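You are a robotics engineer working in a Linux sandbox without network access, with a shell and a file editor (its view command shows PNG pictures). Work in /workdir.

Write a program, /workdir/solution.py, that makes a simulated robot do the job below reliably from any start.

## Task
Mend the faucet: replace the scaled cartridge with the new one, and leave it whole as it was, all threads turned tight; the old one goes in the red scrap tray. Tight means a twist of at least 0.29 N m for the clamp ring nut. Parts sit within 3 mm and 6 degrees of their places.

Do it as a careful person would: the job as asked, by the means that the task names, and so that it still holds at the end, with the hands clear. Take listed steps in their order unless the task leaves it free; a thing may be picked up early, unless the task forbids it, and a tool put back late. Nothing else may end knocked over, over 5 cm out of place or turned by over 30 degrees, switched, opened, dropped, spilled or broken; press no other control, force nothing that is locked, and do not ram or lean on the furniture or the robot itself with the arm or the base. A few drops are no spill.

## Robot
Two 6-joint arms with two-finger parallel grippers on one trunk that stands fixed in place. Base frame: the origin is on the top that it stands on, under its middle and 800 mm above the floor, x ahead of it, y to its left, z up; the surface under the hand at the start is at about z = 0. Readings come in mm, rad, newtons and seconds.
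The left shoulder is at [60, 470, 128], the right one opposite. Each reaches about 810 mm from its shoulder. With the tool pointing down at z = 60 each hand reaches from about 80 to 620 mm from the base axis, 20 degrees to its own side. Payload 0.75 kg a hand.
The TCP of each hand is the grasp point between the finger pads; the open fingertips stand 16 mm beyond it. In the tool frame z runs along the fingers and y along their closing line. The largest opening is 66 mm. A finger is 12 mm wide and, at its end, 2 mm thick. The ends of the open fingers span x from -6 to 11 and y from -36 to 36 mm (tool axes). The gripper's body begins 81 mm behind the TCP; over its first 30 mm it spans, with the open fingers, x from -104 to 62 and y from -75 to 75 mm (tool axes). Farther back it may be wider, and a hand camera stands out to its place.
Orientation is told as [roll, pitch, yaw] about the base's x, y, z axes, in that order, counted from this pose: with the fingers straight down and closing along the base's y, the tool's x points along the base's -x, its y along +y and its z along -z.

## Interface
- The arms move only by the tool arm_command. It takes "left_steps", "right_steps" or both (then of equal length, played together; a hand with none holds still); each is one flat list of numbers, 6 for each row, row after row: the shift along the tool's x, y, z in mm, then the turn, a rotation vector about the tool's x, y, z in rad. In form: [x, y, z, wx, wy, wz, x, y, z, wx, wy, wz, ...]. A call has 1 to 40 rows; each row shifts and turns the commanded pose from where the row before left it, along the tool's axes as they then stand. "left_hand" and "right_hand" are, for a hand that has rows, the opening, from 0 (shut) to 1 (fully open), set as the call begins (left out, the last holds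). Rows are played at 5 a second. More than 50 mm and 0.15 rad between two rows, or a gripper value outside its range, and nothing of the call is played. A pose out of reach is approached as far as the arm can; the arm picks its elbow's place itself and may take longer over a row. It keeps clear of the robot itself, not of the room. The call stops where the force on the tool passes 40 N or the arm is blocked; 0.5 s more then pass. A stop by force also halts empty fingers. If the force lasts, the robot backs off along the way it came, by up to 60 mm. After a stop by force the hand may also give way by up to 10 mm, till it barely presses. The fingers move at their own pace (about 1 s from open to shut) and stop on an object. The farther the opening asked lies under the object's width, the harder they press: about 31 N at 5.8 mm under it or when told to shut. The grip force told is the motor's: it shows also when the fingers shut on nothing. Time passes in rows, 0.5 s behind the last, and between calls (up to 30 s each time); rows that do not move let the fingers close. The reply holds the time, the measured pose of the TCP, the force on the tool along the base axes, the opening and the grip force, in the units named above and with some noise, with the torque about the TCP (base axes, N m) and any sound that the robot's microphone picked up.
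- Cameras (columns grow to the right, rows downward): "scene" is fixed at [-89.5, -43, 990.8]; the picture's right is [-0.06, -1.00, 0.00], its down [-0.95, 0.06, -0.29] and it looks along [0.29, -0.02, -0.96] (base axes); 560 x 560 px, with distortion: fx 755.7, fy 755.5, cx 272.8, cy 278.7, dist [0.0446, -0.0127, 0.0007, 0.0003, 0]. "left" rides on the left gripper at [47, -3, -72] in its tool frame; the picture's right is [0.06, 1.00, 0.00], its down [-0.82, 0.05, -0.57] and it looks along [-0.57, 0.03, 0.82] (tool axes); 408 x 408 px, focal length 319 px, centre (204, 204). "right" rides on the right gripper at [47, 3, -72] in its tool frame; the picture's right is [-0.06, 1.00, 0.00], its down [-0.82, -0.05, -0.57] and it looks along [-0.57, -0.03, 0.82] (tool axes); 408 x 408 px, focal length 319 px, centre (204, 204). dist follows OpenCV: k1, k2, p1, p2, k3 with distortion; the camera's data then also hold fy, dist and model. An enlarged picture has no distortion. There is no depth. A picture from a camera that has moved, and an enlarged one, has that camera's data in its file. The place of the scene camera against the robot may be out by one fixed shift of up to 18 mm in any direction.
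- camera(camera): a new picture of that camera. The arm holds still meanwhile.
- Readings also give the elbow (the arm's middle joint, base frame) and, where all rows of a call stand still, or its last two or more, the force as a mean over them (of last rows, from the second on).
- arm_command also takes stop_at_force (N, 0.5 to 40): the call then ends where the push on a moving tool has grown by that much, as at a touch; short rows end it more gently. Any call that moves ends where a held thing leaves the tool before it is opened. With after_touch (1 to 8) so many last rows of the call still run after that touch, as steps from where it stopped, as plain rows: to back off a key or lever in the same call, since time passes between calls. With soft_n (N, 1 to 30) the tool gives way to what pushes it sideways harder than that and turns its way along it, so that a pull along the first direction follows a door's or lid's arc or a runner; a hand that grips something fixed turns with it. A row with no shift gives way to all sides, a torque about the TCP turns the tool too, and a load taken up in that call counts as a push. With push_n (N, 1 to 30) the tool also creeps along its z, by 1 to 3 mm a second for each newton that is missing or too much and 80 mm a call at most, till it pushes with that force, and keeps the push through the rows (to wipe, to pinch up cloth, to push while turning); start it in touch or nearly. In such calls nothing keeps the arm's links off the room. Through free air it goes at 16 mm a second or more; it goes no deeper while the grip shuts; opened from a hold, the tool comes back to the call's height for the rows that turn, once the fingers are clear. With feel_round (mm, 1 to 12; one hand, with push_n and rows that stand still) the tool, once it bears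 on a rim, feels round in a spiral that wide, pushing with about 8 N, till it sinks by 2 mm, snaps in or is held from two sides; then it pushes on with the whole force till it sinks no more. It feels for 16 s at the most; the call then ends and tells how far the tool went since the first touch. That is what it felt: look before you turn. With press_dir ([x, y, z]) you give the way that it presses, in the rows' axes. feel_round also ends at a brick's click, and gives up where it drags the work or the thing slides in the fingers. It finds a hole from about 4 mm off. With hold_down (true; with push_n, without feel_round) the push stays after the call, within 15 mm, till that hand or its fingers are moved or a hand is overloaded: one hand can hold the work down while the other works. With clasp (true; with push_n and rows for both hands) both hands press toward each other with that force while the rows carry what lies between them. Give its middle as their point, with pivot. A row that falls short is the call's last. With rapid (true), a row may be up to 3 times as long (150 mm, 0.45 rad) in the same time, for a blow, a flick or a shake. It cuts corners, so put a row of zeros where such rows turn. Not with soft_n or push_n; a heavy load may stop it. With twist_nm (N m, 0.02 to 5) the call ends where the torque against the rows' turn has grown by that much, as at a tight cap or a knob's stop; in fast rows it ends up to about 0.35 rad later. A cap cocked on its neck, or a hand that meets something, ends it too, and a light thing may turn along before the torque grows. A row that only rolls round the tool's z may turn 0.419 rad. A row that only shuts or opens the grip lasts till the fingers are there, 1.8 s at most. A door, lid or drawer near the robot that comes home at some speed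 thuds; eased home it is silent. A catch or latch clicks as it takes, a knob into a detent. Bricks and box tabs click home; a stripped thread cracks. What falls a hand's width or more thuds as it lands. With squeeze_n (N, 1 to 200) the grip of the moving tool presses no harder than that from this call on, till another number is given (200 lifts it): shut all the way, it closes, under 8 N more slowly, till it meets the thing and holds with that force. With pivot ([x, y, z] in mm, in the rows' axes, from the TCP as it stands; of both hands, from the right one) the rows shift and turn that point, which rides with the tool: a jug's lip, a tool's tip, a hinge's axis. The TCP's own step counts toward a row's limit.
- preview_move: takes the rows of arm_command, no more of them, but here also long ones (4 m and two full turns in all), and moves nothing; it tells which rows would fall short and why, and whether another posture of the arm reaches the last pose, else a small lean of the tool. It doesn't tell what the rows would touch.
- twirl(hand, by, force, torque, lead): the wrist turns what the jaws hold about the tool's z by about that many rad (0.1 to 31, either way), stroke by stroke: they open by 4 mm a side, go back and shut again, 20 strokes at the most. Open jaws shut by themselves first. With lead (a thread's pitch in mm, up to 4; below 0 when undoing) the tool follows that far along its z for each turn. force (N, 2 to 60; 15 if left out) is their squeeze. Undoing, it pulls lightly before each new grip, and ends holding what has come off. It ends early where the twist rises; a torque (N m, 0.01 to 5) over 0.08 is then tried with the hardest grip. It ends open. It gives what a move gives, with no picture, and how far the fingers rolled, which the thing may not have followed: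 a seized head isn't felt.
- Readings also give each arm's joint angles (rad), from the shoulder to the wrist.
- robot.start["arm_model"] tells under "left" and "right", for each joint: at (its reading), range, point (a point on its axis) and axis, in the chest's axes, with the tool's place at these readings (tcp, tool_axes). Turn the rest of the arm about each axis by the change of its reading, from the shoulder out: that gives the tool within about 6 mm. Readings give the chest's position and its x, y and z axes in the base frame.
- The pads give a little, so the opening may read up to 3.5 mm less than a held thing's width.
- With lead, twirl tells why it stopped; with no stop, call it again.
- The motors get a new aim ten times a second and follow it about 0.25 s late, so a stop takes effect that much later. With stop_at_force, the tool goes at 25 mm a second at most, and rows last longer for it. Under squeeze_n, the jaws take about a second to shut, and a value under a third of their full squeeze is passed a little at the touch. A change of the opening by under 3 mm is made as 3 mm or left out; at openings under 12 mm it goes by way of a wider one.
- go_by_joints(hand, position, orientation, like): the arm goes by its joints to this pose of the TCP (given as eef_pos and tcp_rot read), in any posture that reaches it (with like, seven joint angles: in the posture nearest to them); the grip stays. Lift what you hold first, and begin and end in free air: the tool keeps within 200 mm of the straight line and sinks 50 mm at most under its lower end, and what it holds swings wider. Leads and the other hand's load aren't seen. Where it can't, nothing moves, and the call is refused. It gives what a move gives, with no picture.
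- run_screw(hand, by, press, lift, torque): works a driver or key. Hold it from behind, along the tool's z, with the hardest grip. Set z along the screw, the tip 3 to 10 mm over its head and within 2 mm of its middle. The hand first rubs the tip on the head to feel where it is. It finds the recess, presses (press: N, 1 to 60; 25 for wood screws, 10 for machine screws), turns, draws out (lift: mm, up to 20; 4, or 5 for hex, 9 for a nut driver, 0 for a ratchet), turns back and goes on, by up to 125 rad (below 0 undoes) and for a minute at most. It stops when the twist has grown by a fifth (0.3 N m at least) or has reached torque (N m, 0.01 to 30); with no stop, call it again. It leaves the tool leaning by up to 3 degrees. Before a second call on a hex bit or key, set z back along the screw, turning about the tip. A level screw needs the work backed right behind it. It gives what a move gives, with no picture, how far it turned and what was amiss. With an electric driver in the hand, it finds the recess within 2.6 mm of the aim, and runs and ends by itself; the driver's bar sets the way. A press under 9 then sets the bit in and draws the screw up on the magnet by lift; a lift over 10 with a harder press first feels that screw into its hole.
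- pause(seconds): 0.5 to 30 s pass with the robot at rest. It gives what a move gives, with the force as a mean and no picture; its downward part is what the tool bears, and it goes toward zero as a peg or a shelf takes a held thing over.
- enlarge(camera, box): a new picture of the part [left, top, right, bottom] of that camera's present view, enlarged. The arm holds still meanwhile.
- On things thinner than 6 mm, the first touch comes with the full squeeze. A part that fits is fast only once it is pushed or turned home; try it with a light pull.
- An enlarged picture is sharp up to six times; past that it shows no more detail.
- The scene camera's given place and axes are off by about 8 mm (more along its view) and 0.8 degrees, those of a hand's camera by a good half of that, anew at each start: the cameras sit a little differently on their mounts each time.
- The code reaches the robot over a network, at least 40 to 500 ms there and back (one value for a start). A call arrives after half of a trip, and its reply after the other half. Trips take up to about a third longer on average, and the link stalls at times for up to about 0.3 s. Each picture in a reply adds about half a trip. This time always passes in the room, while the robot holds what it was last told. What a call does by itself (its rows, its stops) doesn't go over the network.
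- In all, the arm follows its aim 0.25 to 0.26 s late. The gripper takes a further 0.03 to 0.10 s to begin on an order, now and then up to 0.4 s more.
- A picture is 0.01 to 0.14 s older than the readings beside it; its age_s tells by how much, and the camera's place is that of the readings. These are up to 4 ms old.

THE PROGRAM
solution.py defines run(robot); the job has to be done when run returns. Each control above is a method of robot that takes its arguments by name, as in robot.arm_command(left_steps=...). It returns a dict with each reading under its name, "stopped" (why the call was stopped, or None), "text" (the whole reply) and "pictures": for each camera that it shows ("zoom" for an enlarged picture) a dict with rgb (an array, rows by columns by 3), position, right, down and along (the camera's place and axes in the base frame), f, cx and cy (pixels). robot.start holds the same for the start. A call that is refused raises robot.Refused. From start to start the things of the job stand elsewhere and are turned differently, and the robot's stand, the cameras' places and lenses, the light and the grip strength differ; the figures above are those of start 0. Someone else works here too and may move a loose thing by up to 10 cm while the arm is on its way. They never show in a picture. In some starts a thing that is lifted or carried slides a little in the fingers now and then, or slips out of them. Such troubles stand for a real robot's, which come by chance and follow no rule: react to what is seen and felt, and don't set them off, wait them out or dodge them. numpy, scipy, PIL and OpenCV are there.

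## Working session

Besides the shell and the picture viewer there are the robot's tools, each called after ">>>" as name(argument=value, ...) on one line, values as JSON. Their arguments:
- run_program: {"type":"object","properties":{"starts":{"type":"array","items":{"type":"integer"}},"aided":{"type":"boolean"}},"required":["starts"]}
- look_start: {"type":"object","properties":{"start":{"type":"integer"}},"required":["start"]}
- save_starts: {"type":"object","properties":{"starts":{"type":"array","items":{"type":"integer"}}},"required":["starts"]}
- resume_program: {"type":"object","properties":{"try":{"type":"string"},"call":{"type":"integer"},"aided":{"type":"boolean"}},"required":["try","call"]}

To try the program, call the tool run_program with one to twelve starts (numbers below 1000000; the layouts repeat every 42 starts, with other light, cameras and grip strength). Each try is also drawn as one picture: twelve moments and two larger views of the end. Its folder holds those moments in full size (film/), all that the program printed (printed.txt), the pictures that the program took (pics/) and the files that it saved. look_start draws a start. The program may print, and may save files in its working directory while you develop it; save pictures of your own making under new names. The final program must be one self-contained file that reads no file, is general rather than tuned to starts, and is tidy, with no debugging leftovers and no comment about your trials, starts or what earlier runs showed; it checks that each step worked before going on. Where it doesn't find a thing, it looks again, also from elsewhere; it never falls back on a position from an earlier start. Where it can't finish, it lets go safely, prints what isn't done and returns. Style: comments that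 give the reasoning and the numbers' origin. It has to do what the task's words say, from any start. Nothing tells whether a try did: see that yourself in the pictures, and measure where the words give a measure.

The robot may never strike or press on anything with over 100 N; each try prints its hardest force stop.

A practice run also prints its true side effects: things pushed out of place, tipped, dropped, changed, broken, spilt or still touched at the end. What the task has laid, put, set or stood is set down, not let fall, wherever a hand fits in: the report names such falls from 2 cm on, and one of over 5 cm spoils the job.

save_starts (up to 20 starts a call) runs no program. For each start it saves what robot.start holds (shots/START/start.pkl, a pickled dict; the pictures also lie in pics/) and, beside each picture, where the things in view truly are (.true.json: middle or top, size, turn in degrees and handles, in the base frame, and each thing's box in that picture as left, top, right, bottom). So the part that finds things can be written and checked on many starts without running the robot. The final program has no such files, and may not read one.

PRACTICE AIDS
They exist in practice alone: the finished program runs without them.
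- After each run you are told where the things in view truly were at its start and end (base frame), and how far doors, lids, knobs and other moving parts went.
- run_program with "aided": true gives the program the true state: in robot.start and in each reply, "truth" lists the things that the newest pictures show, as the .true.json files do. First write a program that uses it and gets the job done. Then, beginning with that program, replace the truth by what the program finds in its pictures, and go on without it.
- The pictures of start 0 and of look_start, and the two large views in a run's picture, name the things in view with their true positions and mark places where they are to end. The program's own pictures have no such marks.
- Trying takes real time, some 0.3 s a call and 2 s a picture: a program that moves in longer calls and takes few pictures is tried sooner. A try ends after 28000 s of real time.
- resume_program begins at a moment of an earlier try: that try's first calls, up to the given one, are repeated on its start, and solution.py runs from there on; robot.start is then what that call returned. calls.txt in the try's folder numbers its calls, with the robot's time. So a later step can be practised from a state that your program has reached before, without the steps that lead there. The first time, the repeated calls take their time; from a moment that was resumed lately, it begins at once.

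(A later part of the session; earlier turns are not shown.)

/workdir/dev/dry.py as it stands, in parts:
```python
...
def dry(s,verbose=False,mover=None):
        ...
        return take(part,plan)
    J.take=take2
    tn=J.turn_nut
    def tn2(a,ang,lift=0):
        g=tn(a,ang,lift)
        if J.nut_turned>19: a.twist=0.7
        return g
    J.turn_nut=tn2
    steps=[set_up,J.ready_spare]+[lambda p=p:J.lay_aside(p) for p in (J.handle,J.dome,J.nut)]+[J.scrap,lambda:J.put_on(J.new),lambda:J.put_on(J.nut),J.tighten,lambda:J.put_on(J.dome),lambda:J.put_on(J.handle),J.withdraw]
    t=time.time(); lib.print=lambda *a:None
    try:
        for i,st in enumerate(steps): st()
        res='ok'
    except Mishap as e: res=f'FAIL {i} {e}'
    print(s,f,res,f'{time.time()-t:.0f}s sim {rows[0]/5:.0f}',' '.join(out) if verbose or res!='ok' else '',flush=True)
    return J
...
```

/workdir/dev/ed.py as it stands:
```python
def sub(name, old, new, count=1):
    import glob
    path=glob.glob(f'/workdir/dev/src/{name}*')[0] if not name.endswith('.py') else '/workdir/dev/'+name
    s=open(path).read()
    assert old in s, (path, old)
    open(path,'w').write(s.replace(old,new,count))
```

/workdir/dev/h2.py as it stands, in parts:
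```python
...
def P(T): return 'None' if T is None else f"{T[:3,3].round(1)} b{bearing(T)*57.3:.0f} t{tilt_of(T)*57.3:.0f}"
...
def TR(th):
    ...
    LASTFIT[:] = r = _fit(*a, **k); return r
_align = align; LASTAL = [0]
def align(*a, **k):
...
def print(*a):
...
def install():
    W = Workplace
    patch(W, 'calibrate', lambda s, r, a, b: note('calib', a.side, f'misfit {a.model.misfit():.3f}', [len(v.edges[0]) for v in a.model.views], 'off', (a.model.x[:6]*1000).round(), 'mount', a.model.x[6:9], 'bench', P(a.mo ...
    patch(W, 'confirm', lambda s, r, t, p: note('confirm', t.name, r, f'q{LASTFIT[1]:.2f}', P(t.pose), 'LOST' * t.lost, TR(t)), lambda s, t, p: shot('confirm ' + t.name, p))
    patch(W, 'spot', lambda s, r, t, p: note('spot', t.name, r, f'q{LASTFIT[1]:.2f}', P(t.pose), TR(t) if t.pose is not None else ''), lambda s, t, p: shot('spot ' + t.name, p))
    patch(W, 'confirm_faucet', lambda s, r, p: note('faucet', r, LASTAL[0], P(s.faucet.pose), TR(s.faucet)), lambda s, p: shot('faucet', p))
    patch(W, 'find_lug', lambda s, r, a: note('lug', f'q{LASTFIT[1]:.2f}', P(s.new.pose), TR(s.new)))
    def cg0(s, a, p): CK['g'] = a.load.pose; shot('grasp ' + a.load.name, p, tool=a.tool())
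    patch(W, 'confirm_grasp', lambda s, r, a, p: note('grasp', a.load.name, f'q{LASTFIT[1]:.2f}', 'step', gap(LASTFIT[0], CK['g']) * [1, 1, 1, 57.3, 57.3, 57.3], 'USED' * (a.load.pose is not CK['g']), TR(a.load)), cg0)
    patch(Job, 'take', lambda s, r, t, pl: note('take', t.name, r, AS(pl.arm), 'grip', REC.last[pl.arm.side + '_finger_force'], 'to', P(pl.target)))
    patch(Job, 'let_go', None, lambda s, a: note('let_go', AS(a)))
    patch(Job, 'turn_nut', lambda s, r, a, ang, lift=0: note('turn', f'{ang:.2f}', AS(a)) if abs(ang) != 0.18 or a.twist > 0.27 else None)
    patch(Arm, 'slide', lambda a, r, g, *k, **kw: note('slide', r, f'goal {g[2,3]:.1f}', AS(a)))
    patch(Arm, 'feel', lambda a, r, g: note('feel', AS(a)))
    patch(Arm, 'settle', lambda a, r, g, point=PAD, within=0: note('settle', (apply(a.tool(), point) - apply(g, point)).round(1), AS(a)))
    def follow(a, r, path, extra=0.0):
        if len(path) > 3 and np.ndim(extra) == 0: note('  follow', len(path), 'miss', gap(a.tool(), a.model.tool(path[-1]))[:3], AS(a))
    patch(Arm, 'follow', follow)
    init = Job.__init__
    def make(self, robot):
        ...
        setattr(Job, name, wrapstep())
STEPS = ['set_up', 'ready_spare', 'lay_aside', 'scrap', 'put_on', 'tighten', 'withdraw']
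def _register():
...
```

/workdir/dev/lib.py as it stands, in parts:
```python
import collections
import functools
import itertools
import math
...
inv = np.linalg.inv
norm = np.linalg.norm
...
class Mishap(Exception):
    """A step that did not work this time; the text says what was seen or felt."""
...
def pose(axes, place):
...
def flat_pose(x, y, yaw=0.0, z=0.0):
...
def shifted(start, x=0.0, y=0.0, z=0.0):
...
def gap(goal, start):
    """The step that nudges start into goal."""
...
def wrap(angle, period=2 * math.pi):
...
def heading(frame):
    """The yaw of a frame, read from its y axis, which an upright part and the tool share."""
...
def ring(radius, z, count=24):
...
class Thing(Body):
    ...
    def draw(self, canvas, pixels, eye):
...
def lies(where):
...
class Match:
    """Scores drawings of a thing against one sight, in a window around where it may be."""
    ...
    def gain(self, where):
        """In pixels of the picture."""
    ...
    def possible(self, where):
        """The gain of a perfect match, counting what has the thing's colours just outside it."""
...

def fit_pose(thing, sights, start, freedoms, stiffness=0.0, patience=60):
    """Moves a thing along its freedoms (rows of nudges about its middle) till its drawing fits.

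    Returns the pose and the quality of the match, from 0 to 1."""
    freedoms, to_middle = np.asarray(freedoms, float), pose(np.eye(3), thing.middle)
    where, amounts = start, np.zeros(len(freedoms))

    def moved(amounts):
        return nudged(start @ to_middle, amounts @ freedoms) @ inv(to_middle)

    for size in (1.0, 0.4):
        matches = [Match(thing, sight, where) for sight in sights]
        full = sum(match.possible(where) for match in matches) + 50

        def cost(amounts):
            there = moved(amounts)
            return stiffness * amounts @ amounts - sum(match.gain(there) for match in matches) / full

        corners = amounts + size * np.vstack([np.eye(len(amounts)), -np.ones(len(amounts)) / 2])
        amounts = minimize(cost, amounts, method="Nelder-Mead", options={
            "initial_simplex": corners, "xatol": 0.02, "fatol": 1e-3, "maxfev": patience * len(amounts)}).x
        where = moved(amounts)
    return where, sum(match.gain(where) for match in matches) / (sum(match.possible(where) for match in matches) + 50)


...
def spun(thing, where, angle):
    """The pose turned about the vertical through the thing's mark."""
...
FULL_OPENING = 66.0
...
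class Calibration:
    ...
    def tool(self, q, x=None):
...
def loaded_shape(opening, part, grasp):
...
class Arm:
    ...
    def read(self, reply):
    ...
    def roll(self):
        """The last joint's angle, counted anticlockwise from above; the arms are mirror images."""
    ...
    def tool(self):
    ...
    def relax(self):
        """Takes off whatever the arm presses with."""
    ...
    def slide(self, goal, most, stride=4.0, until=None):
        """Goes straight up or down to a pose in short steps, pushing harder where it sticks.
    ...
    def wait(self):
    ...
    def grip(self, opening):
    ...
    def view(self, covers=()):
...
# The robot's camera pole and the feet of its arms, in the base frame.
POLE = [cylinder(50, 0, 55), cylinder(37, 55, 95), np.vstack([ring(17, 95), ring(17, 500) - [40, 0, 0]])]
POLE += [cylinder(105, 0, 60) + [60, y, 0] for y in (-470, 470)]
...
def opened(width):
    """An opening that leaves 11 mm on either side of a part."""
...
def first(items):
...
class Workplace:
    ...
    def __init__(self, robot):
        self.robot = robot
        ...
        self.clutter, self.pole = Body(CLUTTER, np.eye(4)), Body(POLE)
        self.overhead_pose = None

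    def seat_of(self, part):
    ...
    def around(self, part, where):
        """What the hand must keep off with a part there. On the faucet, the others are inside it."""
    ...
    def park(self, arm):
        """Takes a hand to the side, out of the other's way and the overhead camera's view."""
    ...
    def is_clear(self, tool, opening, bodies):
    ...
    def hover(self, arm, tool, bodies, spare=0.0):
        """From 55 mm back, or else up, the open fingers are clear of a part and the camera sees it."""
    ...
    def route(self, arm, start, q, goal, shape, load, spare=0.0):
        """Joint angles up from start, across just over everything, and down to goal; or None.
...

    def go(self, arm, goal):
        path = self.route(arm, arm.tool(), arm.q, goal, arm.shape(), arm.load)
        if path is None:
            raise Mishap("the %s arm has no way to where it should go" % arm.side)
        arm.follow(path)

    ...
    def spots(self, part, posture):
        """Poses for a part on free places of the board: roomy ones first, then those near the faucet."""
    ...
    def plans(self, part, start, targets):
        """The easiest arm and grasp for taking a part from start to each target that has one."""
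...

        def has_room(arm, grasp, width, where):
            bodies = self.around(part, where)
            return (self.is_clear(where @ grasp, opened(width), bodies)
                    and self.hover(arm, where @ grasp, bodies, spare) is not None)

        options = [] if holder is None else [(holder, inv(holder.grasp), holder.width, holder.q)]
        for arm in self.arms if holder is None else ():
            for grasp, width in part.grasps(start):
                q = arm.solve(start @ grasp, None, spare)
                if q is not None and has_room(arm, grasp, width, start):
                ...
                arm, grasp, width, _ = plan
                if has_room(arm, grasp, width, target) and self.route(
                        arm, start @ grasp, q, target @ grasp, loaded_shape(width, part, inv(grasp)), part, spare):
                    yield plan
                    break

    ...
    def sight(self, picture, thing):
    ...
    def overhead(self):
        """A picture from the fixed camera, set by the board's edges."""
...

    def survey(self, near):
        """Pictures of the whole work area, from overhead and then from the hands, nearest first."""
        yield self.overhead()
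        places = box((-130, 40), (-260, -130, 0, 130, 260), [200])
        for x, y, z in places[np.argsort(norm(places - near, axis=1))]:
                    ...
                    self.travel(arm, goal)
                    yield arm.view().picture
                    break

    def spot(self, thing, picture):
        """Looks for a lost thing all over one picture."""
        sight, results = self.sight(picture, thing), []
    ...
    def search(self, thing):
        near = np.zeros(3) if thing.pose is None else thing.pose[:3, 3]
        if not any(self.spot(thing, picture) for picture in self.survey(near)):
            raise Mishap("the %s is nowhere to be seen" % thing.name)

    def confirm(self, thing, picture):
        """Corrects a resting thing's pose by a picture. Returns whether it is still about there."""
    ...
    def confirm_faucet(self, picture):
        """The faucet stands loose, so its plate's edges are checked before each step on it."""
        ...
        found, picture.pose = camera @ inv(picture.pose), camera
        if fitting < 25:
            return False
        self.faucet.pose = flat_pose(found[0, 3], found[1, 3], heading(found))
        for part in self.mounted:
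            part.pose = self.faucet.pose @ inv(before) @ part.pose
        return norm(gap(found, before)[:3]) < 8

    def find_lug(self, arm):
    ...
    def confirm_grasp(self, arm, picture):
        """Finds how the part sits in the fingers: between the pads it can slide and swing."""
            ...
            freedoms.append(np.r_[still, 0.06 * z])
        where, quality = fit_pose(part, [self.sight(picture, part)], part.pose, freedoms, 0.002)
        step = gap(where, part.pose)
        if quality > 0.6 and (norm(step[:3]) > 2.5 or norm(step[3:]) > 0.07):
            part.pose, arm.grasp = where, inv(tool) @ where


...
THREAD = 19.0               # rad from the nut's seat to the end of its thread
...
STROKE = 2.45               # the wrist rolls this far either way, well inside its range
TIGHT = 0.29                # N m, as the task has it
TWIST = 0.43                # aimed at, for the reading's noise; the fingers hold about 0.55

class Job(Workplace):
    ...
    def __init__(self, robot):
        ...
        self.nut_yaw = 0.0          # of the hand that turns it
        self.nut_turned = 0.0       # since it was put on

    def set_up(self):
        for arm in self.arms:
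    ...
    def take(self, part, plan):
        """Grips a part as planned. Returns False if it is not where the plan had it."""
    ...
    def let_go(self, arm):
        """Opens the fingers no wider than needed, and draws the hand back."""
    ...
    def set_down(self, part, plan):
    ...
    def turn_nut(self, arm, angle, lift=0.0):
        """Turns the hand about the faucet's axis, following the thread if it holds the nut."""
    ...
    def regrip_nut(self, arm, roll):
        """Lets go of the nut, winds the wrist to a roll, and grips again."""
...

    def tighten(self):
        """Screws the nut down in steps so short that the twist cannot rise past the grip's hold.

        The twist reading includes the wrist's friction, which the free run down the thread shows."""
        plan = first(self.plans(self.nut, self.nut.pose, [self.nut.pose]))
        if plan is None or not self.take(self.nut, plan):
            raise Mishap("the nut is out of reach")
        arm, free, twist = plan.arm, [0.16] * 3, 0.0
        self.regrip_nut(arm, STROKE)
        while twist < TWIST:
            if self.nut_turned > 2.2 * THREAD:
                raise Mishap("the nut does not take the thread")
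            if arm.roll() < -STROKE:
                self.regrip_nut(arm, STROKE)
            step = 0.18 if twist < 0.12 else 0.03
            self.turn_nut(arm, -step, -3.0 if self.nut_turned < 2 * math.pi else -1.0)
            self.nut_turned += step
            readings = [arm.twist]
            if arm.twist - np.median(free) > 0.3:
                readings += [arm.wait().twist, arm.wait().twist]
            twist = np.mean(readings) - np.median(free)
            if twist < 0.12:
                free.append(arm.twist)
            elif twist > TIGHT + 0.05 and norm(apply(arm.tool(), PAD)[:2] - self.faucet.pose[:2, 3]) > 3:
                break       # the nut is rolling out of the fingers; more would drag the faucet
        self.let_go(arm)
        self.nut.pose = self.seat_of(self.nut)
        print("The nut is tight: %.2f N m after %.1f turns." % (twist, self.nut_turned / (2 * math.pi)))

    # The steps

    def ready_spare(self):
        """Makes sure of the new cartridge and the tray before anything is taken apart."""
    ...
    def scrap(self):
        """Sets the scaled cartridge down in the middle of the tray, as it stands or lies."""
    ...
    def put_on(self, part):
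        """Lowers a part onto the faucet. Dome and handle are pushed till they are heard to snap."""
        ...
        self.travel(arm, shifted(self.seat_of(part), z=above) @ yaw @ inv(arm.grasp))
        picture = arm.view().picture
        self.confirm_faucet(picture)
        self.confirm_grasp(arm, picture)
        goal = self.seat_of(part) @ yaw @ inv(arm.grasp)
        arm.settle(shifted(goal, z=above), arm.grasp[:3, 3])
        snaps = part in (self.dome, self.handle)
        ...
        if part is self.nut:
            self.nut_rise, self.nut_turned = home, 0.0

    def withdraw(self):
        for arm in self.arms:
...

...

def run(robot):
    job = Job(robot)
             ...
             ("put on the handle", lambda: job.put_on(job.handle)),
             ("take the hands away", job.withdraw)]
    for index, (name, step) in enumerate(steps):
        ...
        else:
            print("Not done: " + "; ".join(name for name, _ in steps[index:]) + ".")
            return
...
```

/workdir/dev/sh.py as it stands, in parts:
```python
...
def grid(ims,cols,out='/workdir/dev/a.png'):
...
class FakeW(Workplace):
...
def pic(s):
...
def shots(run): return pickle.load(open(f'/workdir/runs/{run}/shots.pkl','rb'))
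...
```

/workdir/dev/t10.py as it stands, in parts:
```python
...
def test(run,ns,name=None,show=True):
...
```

View /workdir/dev/a.png

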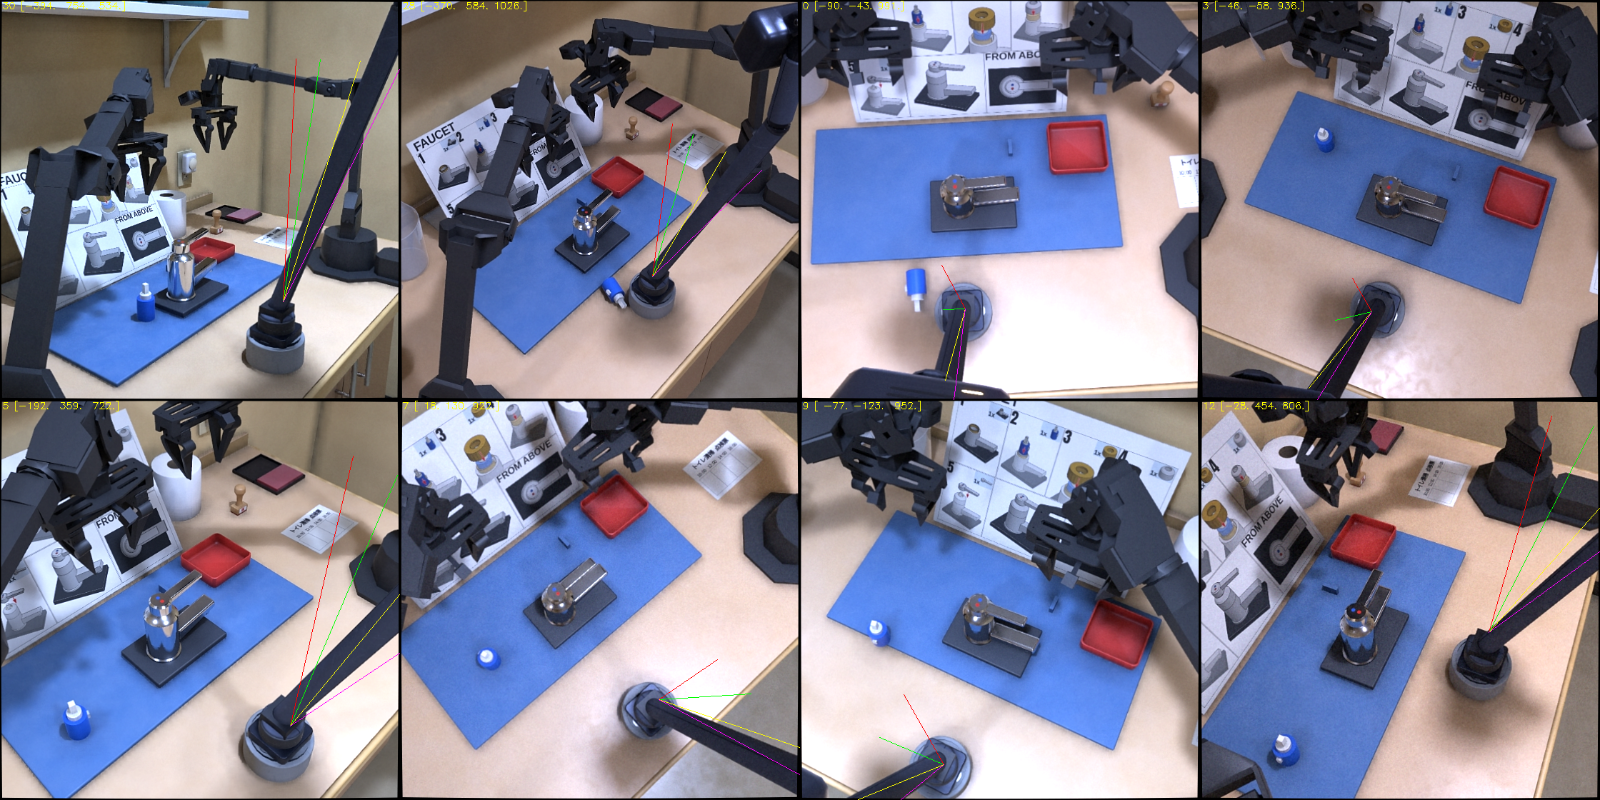

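```bash
cd /workdir/dev; cat > t5.py <<'E'
from ed import sub
sub('55','ring(17, 500) - [40, 0, 0]','ring(24, 700) - [180, 0, 0]')
sub('55','''    def go(self, arm, goal):
        path = self.route(arm, arm.tool(), arm.q, goal, arm.shape(), arm.load)
        if path is None:
''','''    def way(self, arm, goal):
        """A route from where the arm is: direct, or else with a stop to turn in the open air."""
        start, shape = arm.tool(), arm.shape()
        detours = [[pose(end[:3, :3], [x, y * arm.sign, 190]) for end in (start, goal)] for x, y in ((10, 110), (-40, 200))]
        for stops in [[]] + detours:
            path = [arm.q]
            for here, there in zip([start] + stops, stops + [goal]):
                leg = self.route(arm, here, path[-1], there, shape, arm.load)
                if leg is None:
                    break
                path += leg
            else:
                return path[1:]
        return None

    def go(self, arm, goal):
        path = self.way(arm, goal)
        if path is None:
''')
sub('55','''        def has_room(arm, grasp, width, where):
            bodies = self.around(part, where)
            return (self.is_clear(where @ grasp, opened(width), bodies)
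                    and self.hover(arm, where @ grasp, bodies, spare) is not None)
''','''        def has_room(arm, grasp, width, where):
            bodies = self.around(part, where)
            return (self.is_clear(where @ grasp, opened(width), bodies)
                    and self.hover(arm, where @ grasp, bodies, spare) is not None)

        def can_come(arm, grasp):
            return (holder is not None or start is not part.pose
                    or self.way(arm, self.hover(arm, start @ grasp, self.around(part, start))))
''')
sub('55','''                if has_room(arm, grasp, width, target) and self.route(
                        arm, start @ grasp, q, target @ grasp, loaded_shape(width, part, inv(grasp)), part, spare):
''','''                shape = loaded_shape(width, part, inv(grasp))
                if (has_room(arm, grasp, width, target) and can_come(arm, grasp)
                        and self.route(arm, start @ grasp, q, target @ grasp, shape, part, spare)):
''')
sub('55','''    def survey(self, near):
        """Pictures of the whole work area, from overhead and then from the hands, nearest first."""
        yield self.overhead()
        places''','''    def survey(self, near, overhead_first):
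        """Pictures of the whole work area: from overhead, and from the hands, nearest first."""
        if overhead_first:
            yield self.overhead()
        places''')
sub('55','''                    yield arm.view().picture
                    break
''','''                    yield arm.view().picture
                    break
        if not overhead_first:
            yield self.overhead()
''')
sub('55','''        near = np.zeros(3) if thing.pose is None else thing.pose[:3, 3]
        if not any(self.spot(thing, picture) for picture in self.survey(near)):
''','''        """Every other search begins with the hands, so that one misleading view cannot hold it up."""
        near = np.zeros(3) if thing.pose is None else thing.pose[:3, 3]
        self.searches[thing] += 1
        if not any(self.spot(thing, picture) for picture in self.survey(near, self.searches[thing] % 2)):
''')
sub('55','''        self.overhead_pose = None
''','''        self.searches = collections.Counter()
''')
sub('55','''        if fitting < 25:
            return False
        self.faucet.pose = flat_pose(found[0, 3], found[1, 3], heading(found))
        for part in self.mounted:
            part.pose = self.faucet.pose @ inv(before) @ part.pose
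        return norm(gap(found, before)[:3]) < 8
''','''        if fitting >= 25:
            self.faucet.pose = flat_pose(found[0, 3], found[1, 3], heading(found))
        else:
            self.search_faucet()
        for part in self.mounted:
            part.pose = self.faucet.pose @ inv(before) @ part.pose
        return fitting >= 25 and norm(gap(found, before)[:3]) < 8

    def search_faucet(self):
        """The plate looks the same from both ends; it is taken to have turned the lesser way."""
        before, things = self.faucet.pose, [self.faucet] + self.mounted
        try:
            for thing in things:
                thing.lost = True
            self.search(self.faucet)
        finally:
            for thing in things:
                thing.lost = False
        if abs(wrap(heading(self.faucet.pose) - heading(before))) > math.pi / 2:
            self.faucet.pose = spun(self.faucet, self.faucet.pose, math.pi)
''')
sub('55','''        where, quality = fit_pose(part, [self.sight(picture, part)], part.pose, freedoms, 0.002)
        step = gap(where, part.pose)
        if quality > 0.6 and (norm(step[:3]) > 2.5 or norm(step[3:]) > 0.07):
''','''        sight = self.sight(picture, part)
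        where, quality = fit_pose(part, [sight], part.pose, freedoms, 0.002)
        # The grasp as made is good to a millimetre, so only a clearly better fit overrules it.
        if quality > max(0.6, quality_of([Match(part, sight, part.pose)], part.pose) + 0.12):
''')
sub('35','''    return where, sum(match.gain(where) for match in matches) / (sum(match.possible(where) for match in matches) + 50)
''','''    return where, quality_of(matches, where)
''')
sub('35','''def fit_pose(''','''def quality_of(matches, where):
    """From 0 to 1; the 50 pixels keep a mere sliver of a thing from counting as a good match."""
    return sum(match.gain(where) for match in matches) / (sum(match.possible(where) for match in matches) + 50)


def fit_pose(''')
sub('35','''    Returns the pose and the quality of the match, from 0 to 1."""''','''    Returns the pose and the quality of the match."""''')
s=open('src/60_job.py').read()
a=s.index('    def tighten(self):'); b=s.index('    # The steps')
s=s[:a]+'''    def tighten(self):
        """Screws the nut down, at the end in steps too short for the twist to outgrow the grip.

        The twist reading includes the wrist's friction, which the free run down the thread shows."""
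        if self.nut_astray:
            self.put_on(self.nut)
        plan = first(self.plans(self.nut, self.nut.pose, [self.nut.pose]))
        if plan is None or not self.take(self.nut, plan):
            raise Mishap("the nut is not within reach where it was")
        arm, free, twist, seated = plan.arm, [0.15] * 3, 0.0, False
        self.regrip_nut(arm, STROKE)
        while twist < TWIST and self.nut_turned < 2 * THREAD:
            if arm.roll() < -STROKE + 0.2:
                self.regrip_nut(arm, STROKE)
            step = 0.04 if seated else 0.18 if self.nut_turned > THREAD - 2.5 else 0.58
            self.turn_nut(arm, -step, -3.0 if self.nut_turned < 2 * math.pi else -1.0)
            self.nut_turned += step
            twist = arm.twist - np.median(free)
            if twist < 0.15:
                free.append(arm.twist)
            else:
                seated = self.nut_turned > THREAD - 2.5
                if twist > TIGHT:       # at rest the friction fades from the reading, which adds a margin
                    twist = np.mean([arm.twist, arm.wait().twist, arm.wait().twist]) - np.median(free)
        self.let_go(arm)
        self.nut_astray = not THREAD - 4 < self.nut_turned < 2 * THREAD
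        if self.nut_astray:
            raise Mishap("the nut stopped after %.1f turns, not 3" % (self.nut_turned / (2 * math.pi)))
        self.nut.pose = self.seat_of(self.nut)
        print("The nut is tight: %.2f N m after %.1f turns." % (twist, self.nut_turned / (2 * math.pi)))

'''+s[b:]
s=s.replace('''TWIST = 0.43                # aimed at, for the reading's noise; the fingers hold about 0.55''','''TWIST = 0.38                # aimed at, for the reading's noise of 0.03; the fingers hold about 0.55''')
s=s.replace('''        self.nut_turned = 0.0       # since it was put on
''','''        self.nut_turned = 0.0       # since it was put on
        self.nut_astray = False     # it missed the thread, and has to be put on anew
''')
s=s.replace('''            self.nut_rise, self.nut_turned = home, 0.0
''','''            self.nut_rise, self.nut_turned, self.nut_astray = home, 0.0, False
''')
s=s.replace('''        picture = arm.view().picture
        self.confirm_faucet(picture)
        self.confirm_grasp(arm, picture)
''','''        picture = arm.view().picture
        if not self.confirm_faucet(picture):
            raise Mishap("the faucet is no longer where it stood")
        self.confirm_grasp(arm, picture)
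''')
a=s.index('    def withdraw(self):')
s=s[:a]+'''    def finish(self):
        """Takes the hands away, and looks once more that the scaled cartridge is in the tray."""
        picture = self.overhead()
        for thing in (self.tray, self.old):
            if not thing.lost:
                self.confirm(thing, picture)
            if thing.lost:
                self.search(thing)
        self.scrap()
        for arm in self.arms:
            self.park(arm)

    def recover(self):
        """After a mishap: a hand keeps only what is loose, and else opens and draws back."""
        for arm in self.arms:
            if arm.parked or arm.model is None:
                continue
            if arm.load in self.mounted or (arm.load is None and arm.opening < FULL_OPENING - 2):
                self.let_go(arm)
            else:
                arm.relax()
        for part in self.mounted:
            part.pose, part.lost = shifted(self.seat_of(part), z=self.nut_rise * (part is self.nut)), False

    def give_up(self):
        """Sets down what a hand still holds, and takes the hands away, each as far as it can."""
        for arm in self.arms:
            with contextlib.suppress(Mishap, self.robot.Refused):
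                self.recover()
                part = arm.load
                if part is not None:
                    plan = first(self.plans(part, part.pose, self.spots(part, part.postures[lies(part.pose)])))
                    if plan is not None:
                        self.set_down(part, plan)
            with contextlib.suppress(Mishap, self.robot.Refused):
                if arm.load is not None:        # no free place is in reach: straight down, then
                    arm.slide(shifted(arm.tool(), z=-arm.tool()[2, 3]), 1.5)
                    self.let_go(arm)
            with contextlib.suppress(Mishap, self.robot.Refused):
                self.park(arm)


'''+s[s.index('def run(robot):'):]
s=s.replace('''("take the hands away", job.withdraw)''','''("take the hands away and check the tray", job.finish)''')
s=s.replace('''            print("Not done: "''','''            job.give_up()
            print("Not done: "''')
open('src/60_job.py','w').write(s)
sub('10','import functools\n','import contextlib\nimport functools\n')
sub('h2.py',"'withdraw']","'finish']")
sub('dry.py',"J.withdraw]","J.finish]")
sub('dry.py',"if J.nut_turned>19: a.twist=0.7","if J.nut_turned>19: a.twist=0.7\n        a.wait=lambda:a")
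sub('h2.py',"""f'q{LASTFIT[1]:.2f}', P(t.pose), TR(t) if""","""'q', SPOTQ[:], SPOTQ.clear() or P(t.pose), TR(t) if""")
sub('h2.py',"_align = align;","""_bp = best_posture; SPOTQ = []
def best_posture(*a):
    r = _bp(*a); SPOTQ.append(round(float(r[1]), 2)); return r
_qo = quality_of; LASTQ = [0]
def quality_of(*a):
    LASTQ[0] = r = _qo(*a); return r
_align = align;""")
sub('h2.py',"""f'q{LASTFIT[1]:.2f}', 'step',""","""f'q{LASTQ[0]:.2f}>{LASTFIT[1]:.2f}', 'step',""")
sub('h2.py',"if abs(ang) != 0.18 or a.twist > 0.27 else None","if abs(ang) not in (0.18, 0.58) or a.twist > 0.27 else None")
E
python3 t5.py; python3 build.py; (python3 dry.py 28 0 21 15 | cut -c1-260 > o1.txt &  python3 dry.py 29 33 30 2 > o2.txt; wait); cat o1.txt o2.txt | cut -c1-330; python3 - <<'E'
import sys; sys.path.insert(0,'/workdir/dev')
from t10 import *
import lib
ims=test('029_start3',(437,),'scaled cartridge')+test('029_start3',(437,),'scrap tray')
for run,n in (('029_start3',437),('029_start30',40),('029_start0',40),('029_start21',40)):
    s=[s for s in shots(run) if s['n']==n][0]; p=pic(s); W=FakeW(s)
    for t in [W.faucet]+W.mounted: 
        if t.pose[2,3]>50 or t is W.faucet: t.lost=True
    print(W.spot(W.faucet,p),W.faucet.pose[:3,3],heading(W.faucet.pose)*57.3); ims+=[cv2.resize(draw(p,W.faucet,W.faucet.pose),(380,380))]
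grid(ims,4)
E
```

```text
28 [200.   0.] ok 9s sim 602 new:l20/20[ 36. 144.]L new:l45/45[ -3. 132.] handle:r-0/-0[110. -30.] dome:l-0/-0[128.  83.] clamp:l-0/-0[ 84. 179.] scaled:r-0/-0[ 100. -230.] new:l-0/-0[0. 0.] clamp:l-0/-0[0. 0.] clamp:l-0/-0[0. 0.] dome:l-0/-0[0. 0.] handle:r-0
0 [200.   0.] ok 9s sim 593 new:l-0/-0[ 38. 158.]L new:l45/45[ -3. 132.] handle:r-0/-0[110. -30.] dome:l-0/-0[128.  83.] clamp:l-0/-0[ 84. 179.] scaled:r-0/-0[ 100. -230.] new:l-0/-0[0. 0.] clamp:l-0/-0[0. 0.] clamp:l-0/-0[0. 0.] dome:l-0/-0[0. 0.] handle:r-0/
21 [200.  50.] ok 7s sim 518 handle:l-0/17[ -6. 205.] dome:l-0/-0[128.  83.] clamp:l-0/-0[ 84. 179.] scaled:r12/12[ 100. -230.] new:l-0/-0[0. 0.] clamp:l-0/-0[0. 0.] clamp:l-0/-0[0. 0.] dome:l-0/-0[0. 0.] handle:l17/-0[0. 0.]
15 [250. 100.] ok 6s sim 507 handle:l-0/-0[110. -30.] dome:l-0/-0[128.  63.] clamp:l-0/-0[  4. 139.] scaled:r24/24[ 100. -230.] new:l-0/-0[0. 0.] clamp:l-0/-0[0. 0.] clamp:l-0/-0[0. 0.] dome:l-0/-0[0. 0.] handle:l-0/-0[0. 0.]
29 [250.  50.] ok 15s sim 564 new:l-0/-0[-36. 156.]L new:l45/45[ -3. 132.] handle:l-0/-0[110. -30.] dome:l-0/-0[128.  63.] clamp:l-0/-0[ 84. 159.] scaled:r12/12[ 100. -230.] new:l-0/-0[0. 0.] clamp:l-0/-0[0. 0.] clamp:l-0/-0[0. 0.] dome:l-0/-0[0. 0.] handle:l-0/-0[0. 0.]
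33 [200. -50.] ok 9s sim 561 new:r20/20[  -3. -214.]L new:r45/45[ -23. -188.] handle:r-0/-0[110. -30.] dome:r-0/-0[ -52. -257.] clamp:r-0/-0[124.  59.] scaled:r-0/-0[ 100. -230.] new:r-0/-0[0. 0.] clamp:r-0/-0[0. 0.] clamp:r-0/-0[0. 0.] dome:r-0/-0[0. 0.] handle:r-0/-0[0. 0.]
30 [250. -50.] ok 7s sim 504 handle:r-0/-0[110. -30.] dome:r-0/-0[ -32. -197.] clamp:r-0/-0[   4. -261.] scaled:r-0/-0[ 100. -230.] new:r12/12[0. 0.] clamp:r-0/-0[0. 0.] clamp:r-0/-0[0. 0.] dome:r-0/-0[0. 0.] handle:r-0/-0[0. 0.]
2 [200.  50.] ok 5s sim 524 handle:l-0/-0[110. -30.] dome:l-0/-0[128.  63.] clamp:l-0/-0[  4. 139.] scaled:r12/12[ 100. -230.] new:l-0/-0[0. 0.] clamp:l-0/-0[0. 0.] clamp:l-0/-0[0. 0.] dome:l-0/-0[0. 0.] handle:l-0/-0[0. 0.]
029_start3 437 scaled cartridge True ['0.86', '0.30', '0.29'] (array([ 105.73, -231.19,   50.  ]), -97, 0) true (array([ 104., -231.,   50.]), 0.0, 0)
029_start3 437 scrap tray True ['0.93'] (array([ 101.56, -231.11,   23.  ]), 0, 0) true (array([ 100., -229.,   23.]), 0.0, 0)
True [-294.21 -397.83   -9.  ] -69.35530357432431
True [111.07 382.55  -9.  ] -47.40911663853294
False [0. 0. 0.] -0.0
True [-299.87  -61.67   -9.  ] 87.67636973222689
```

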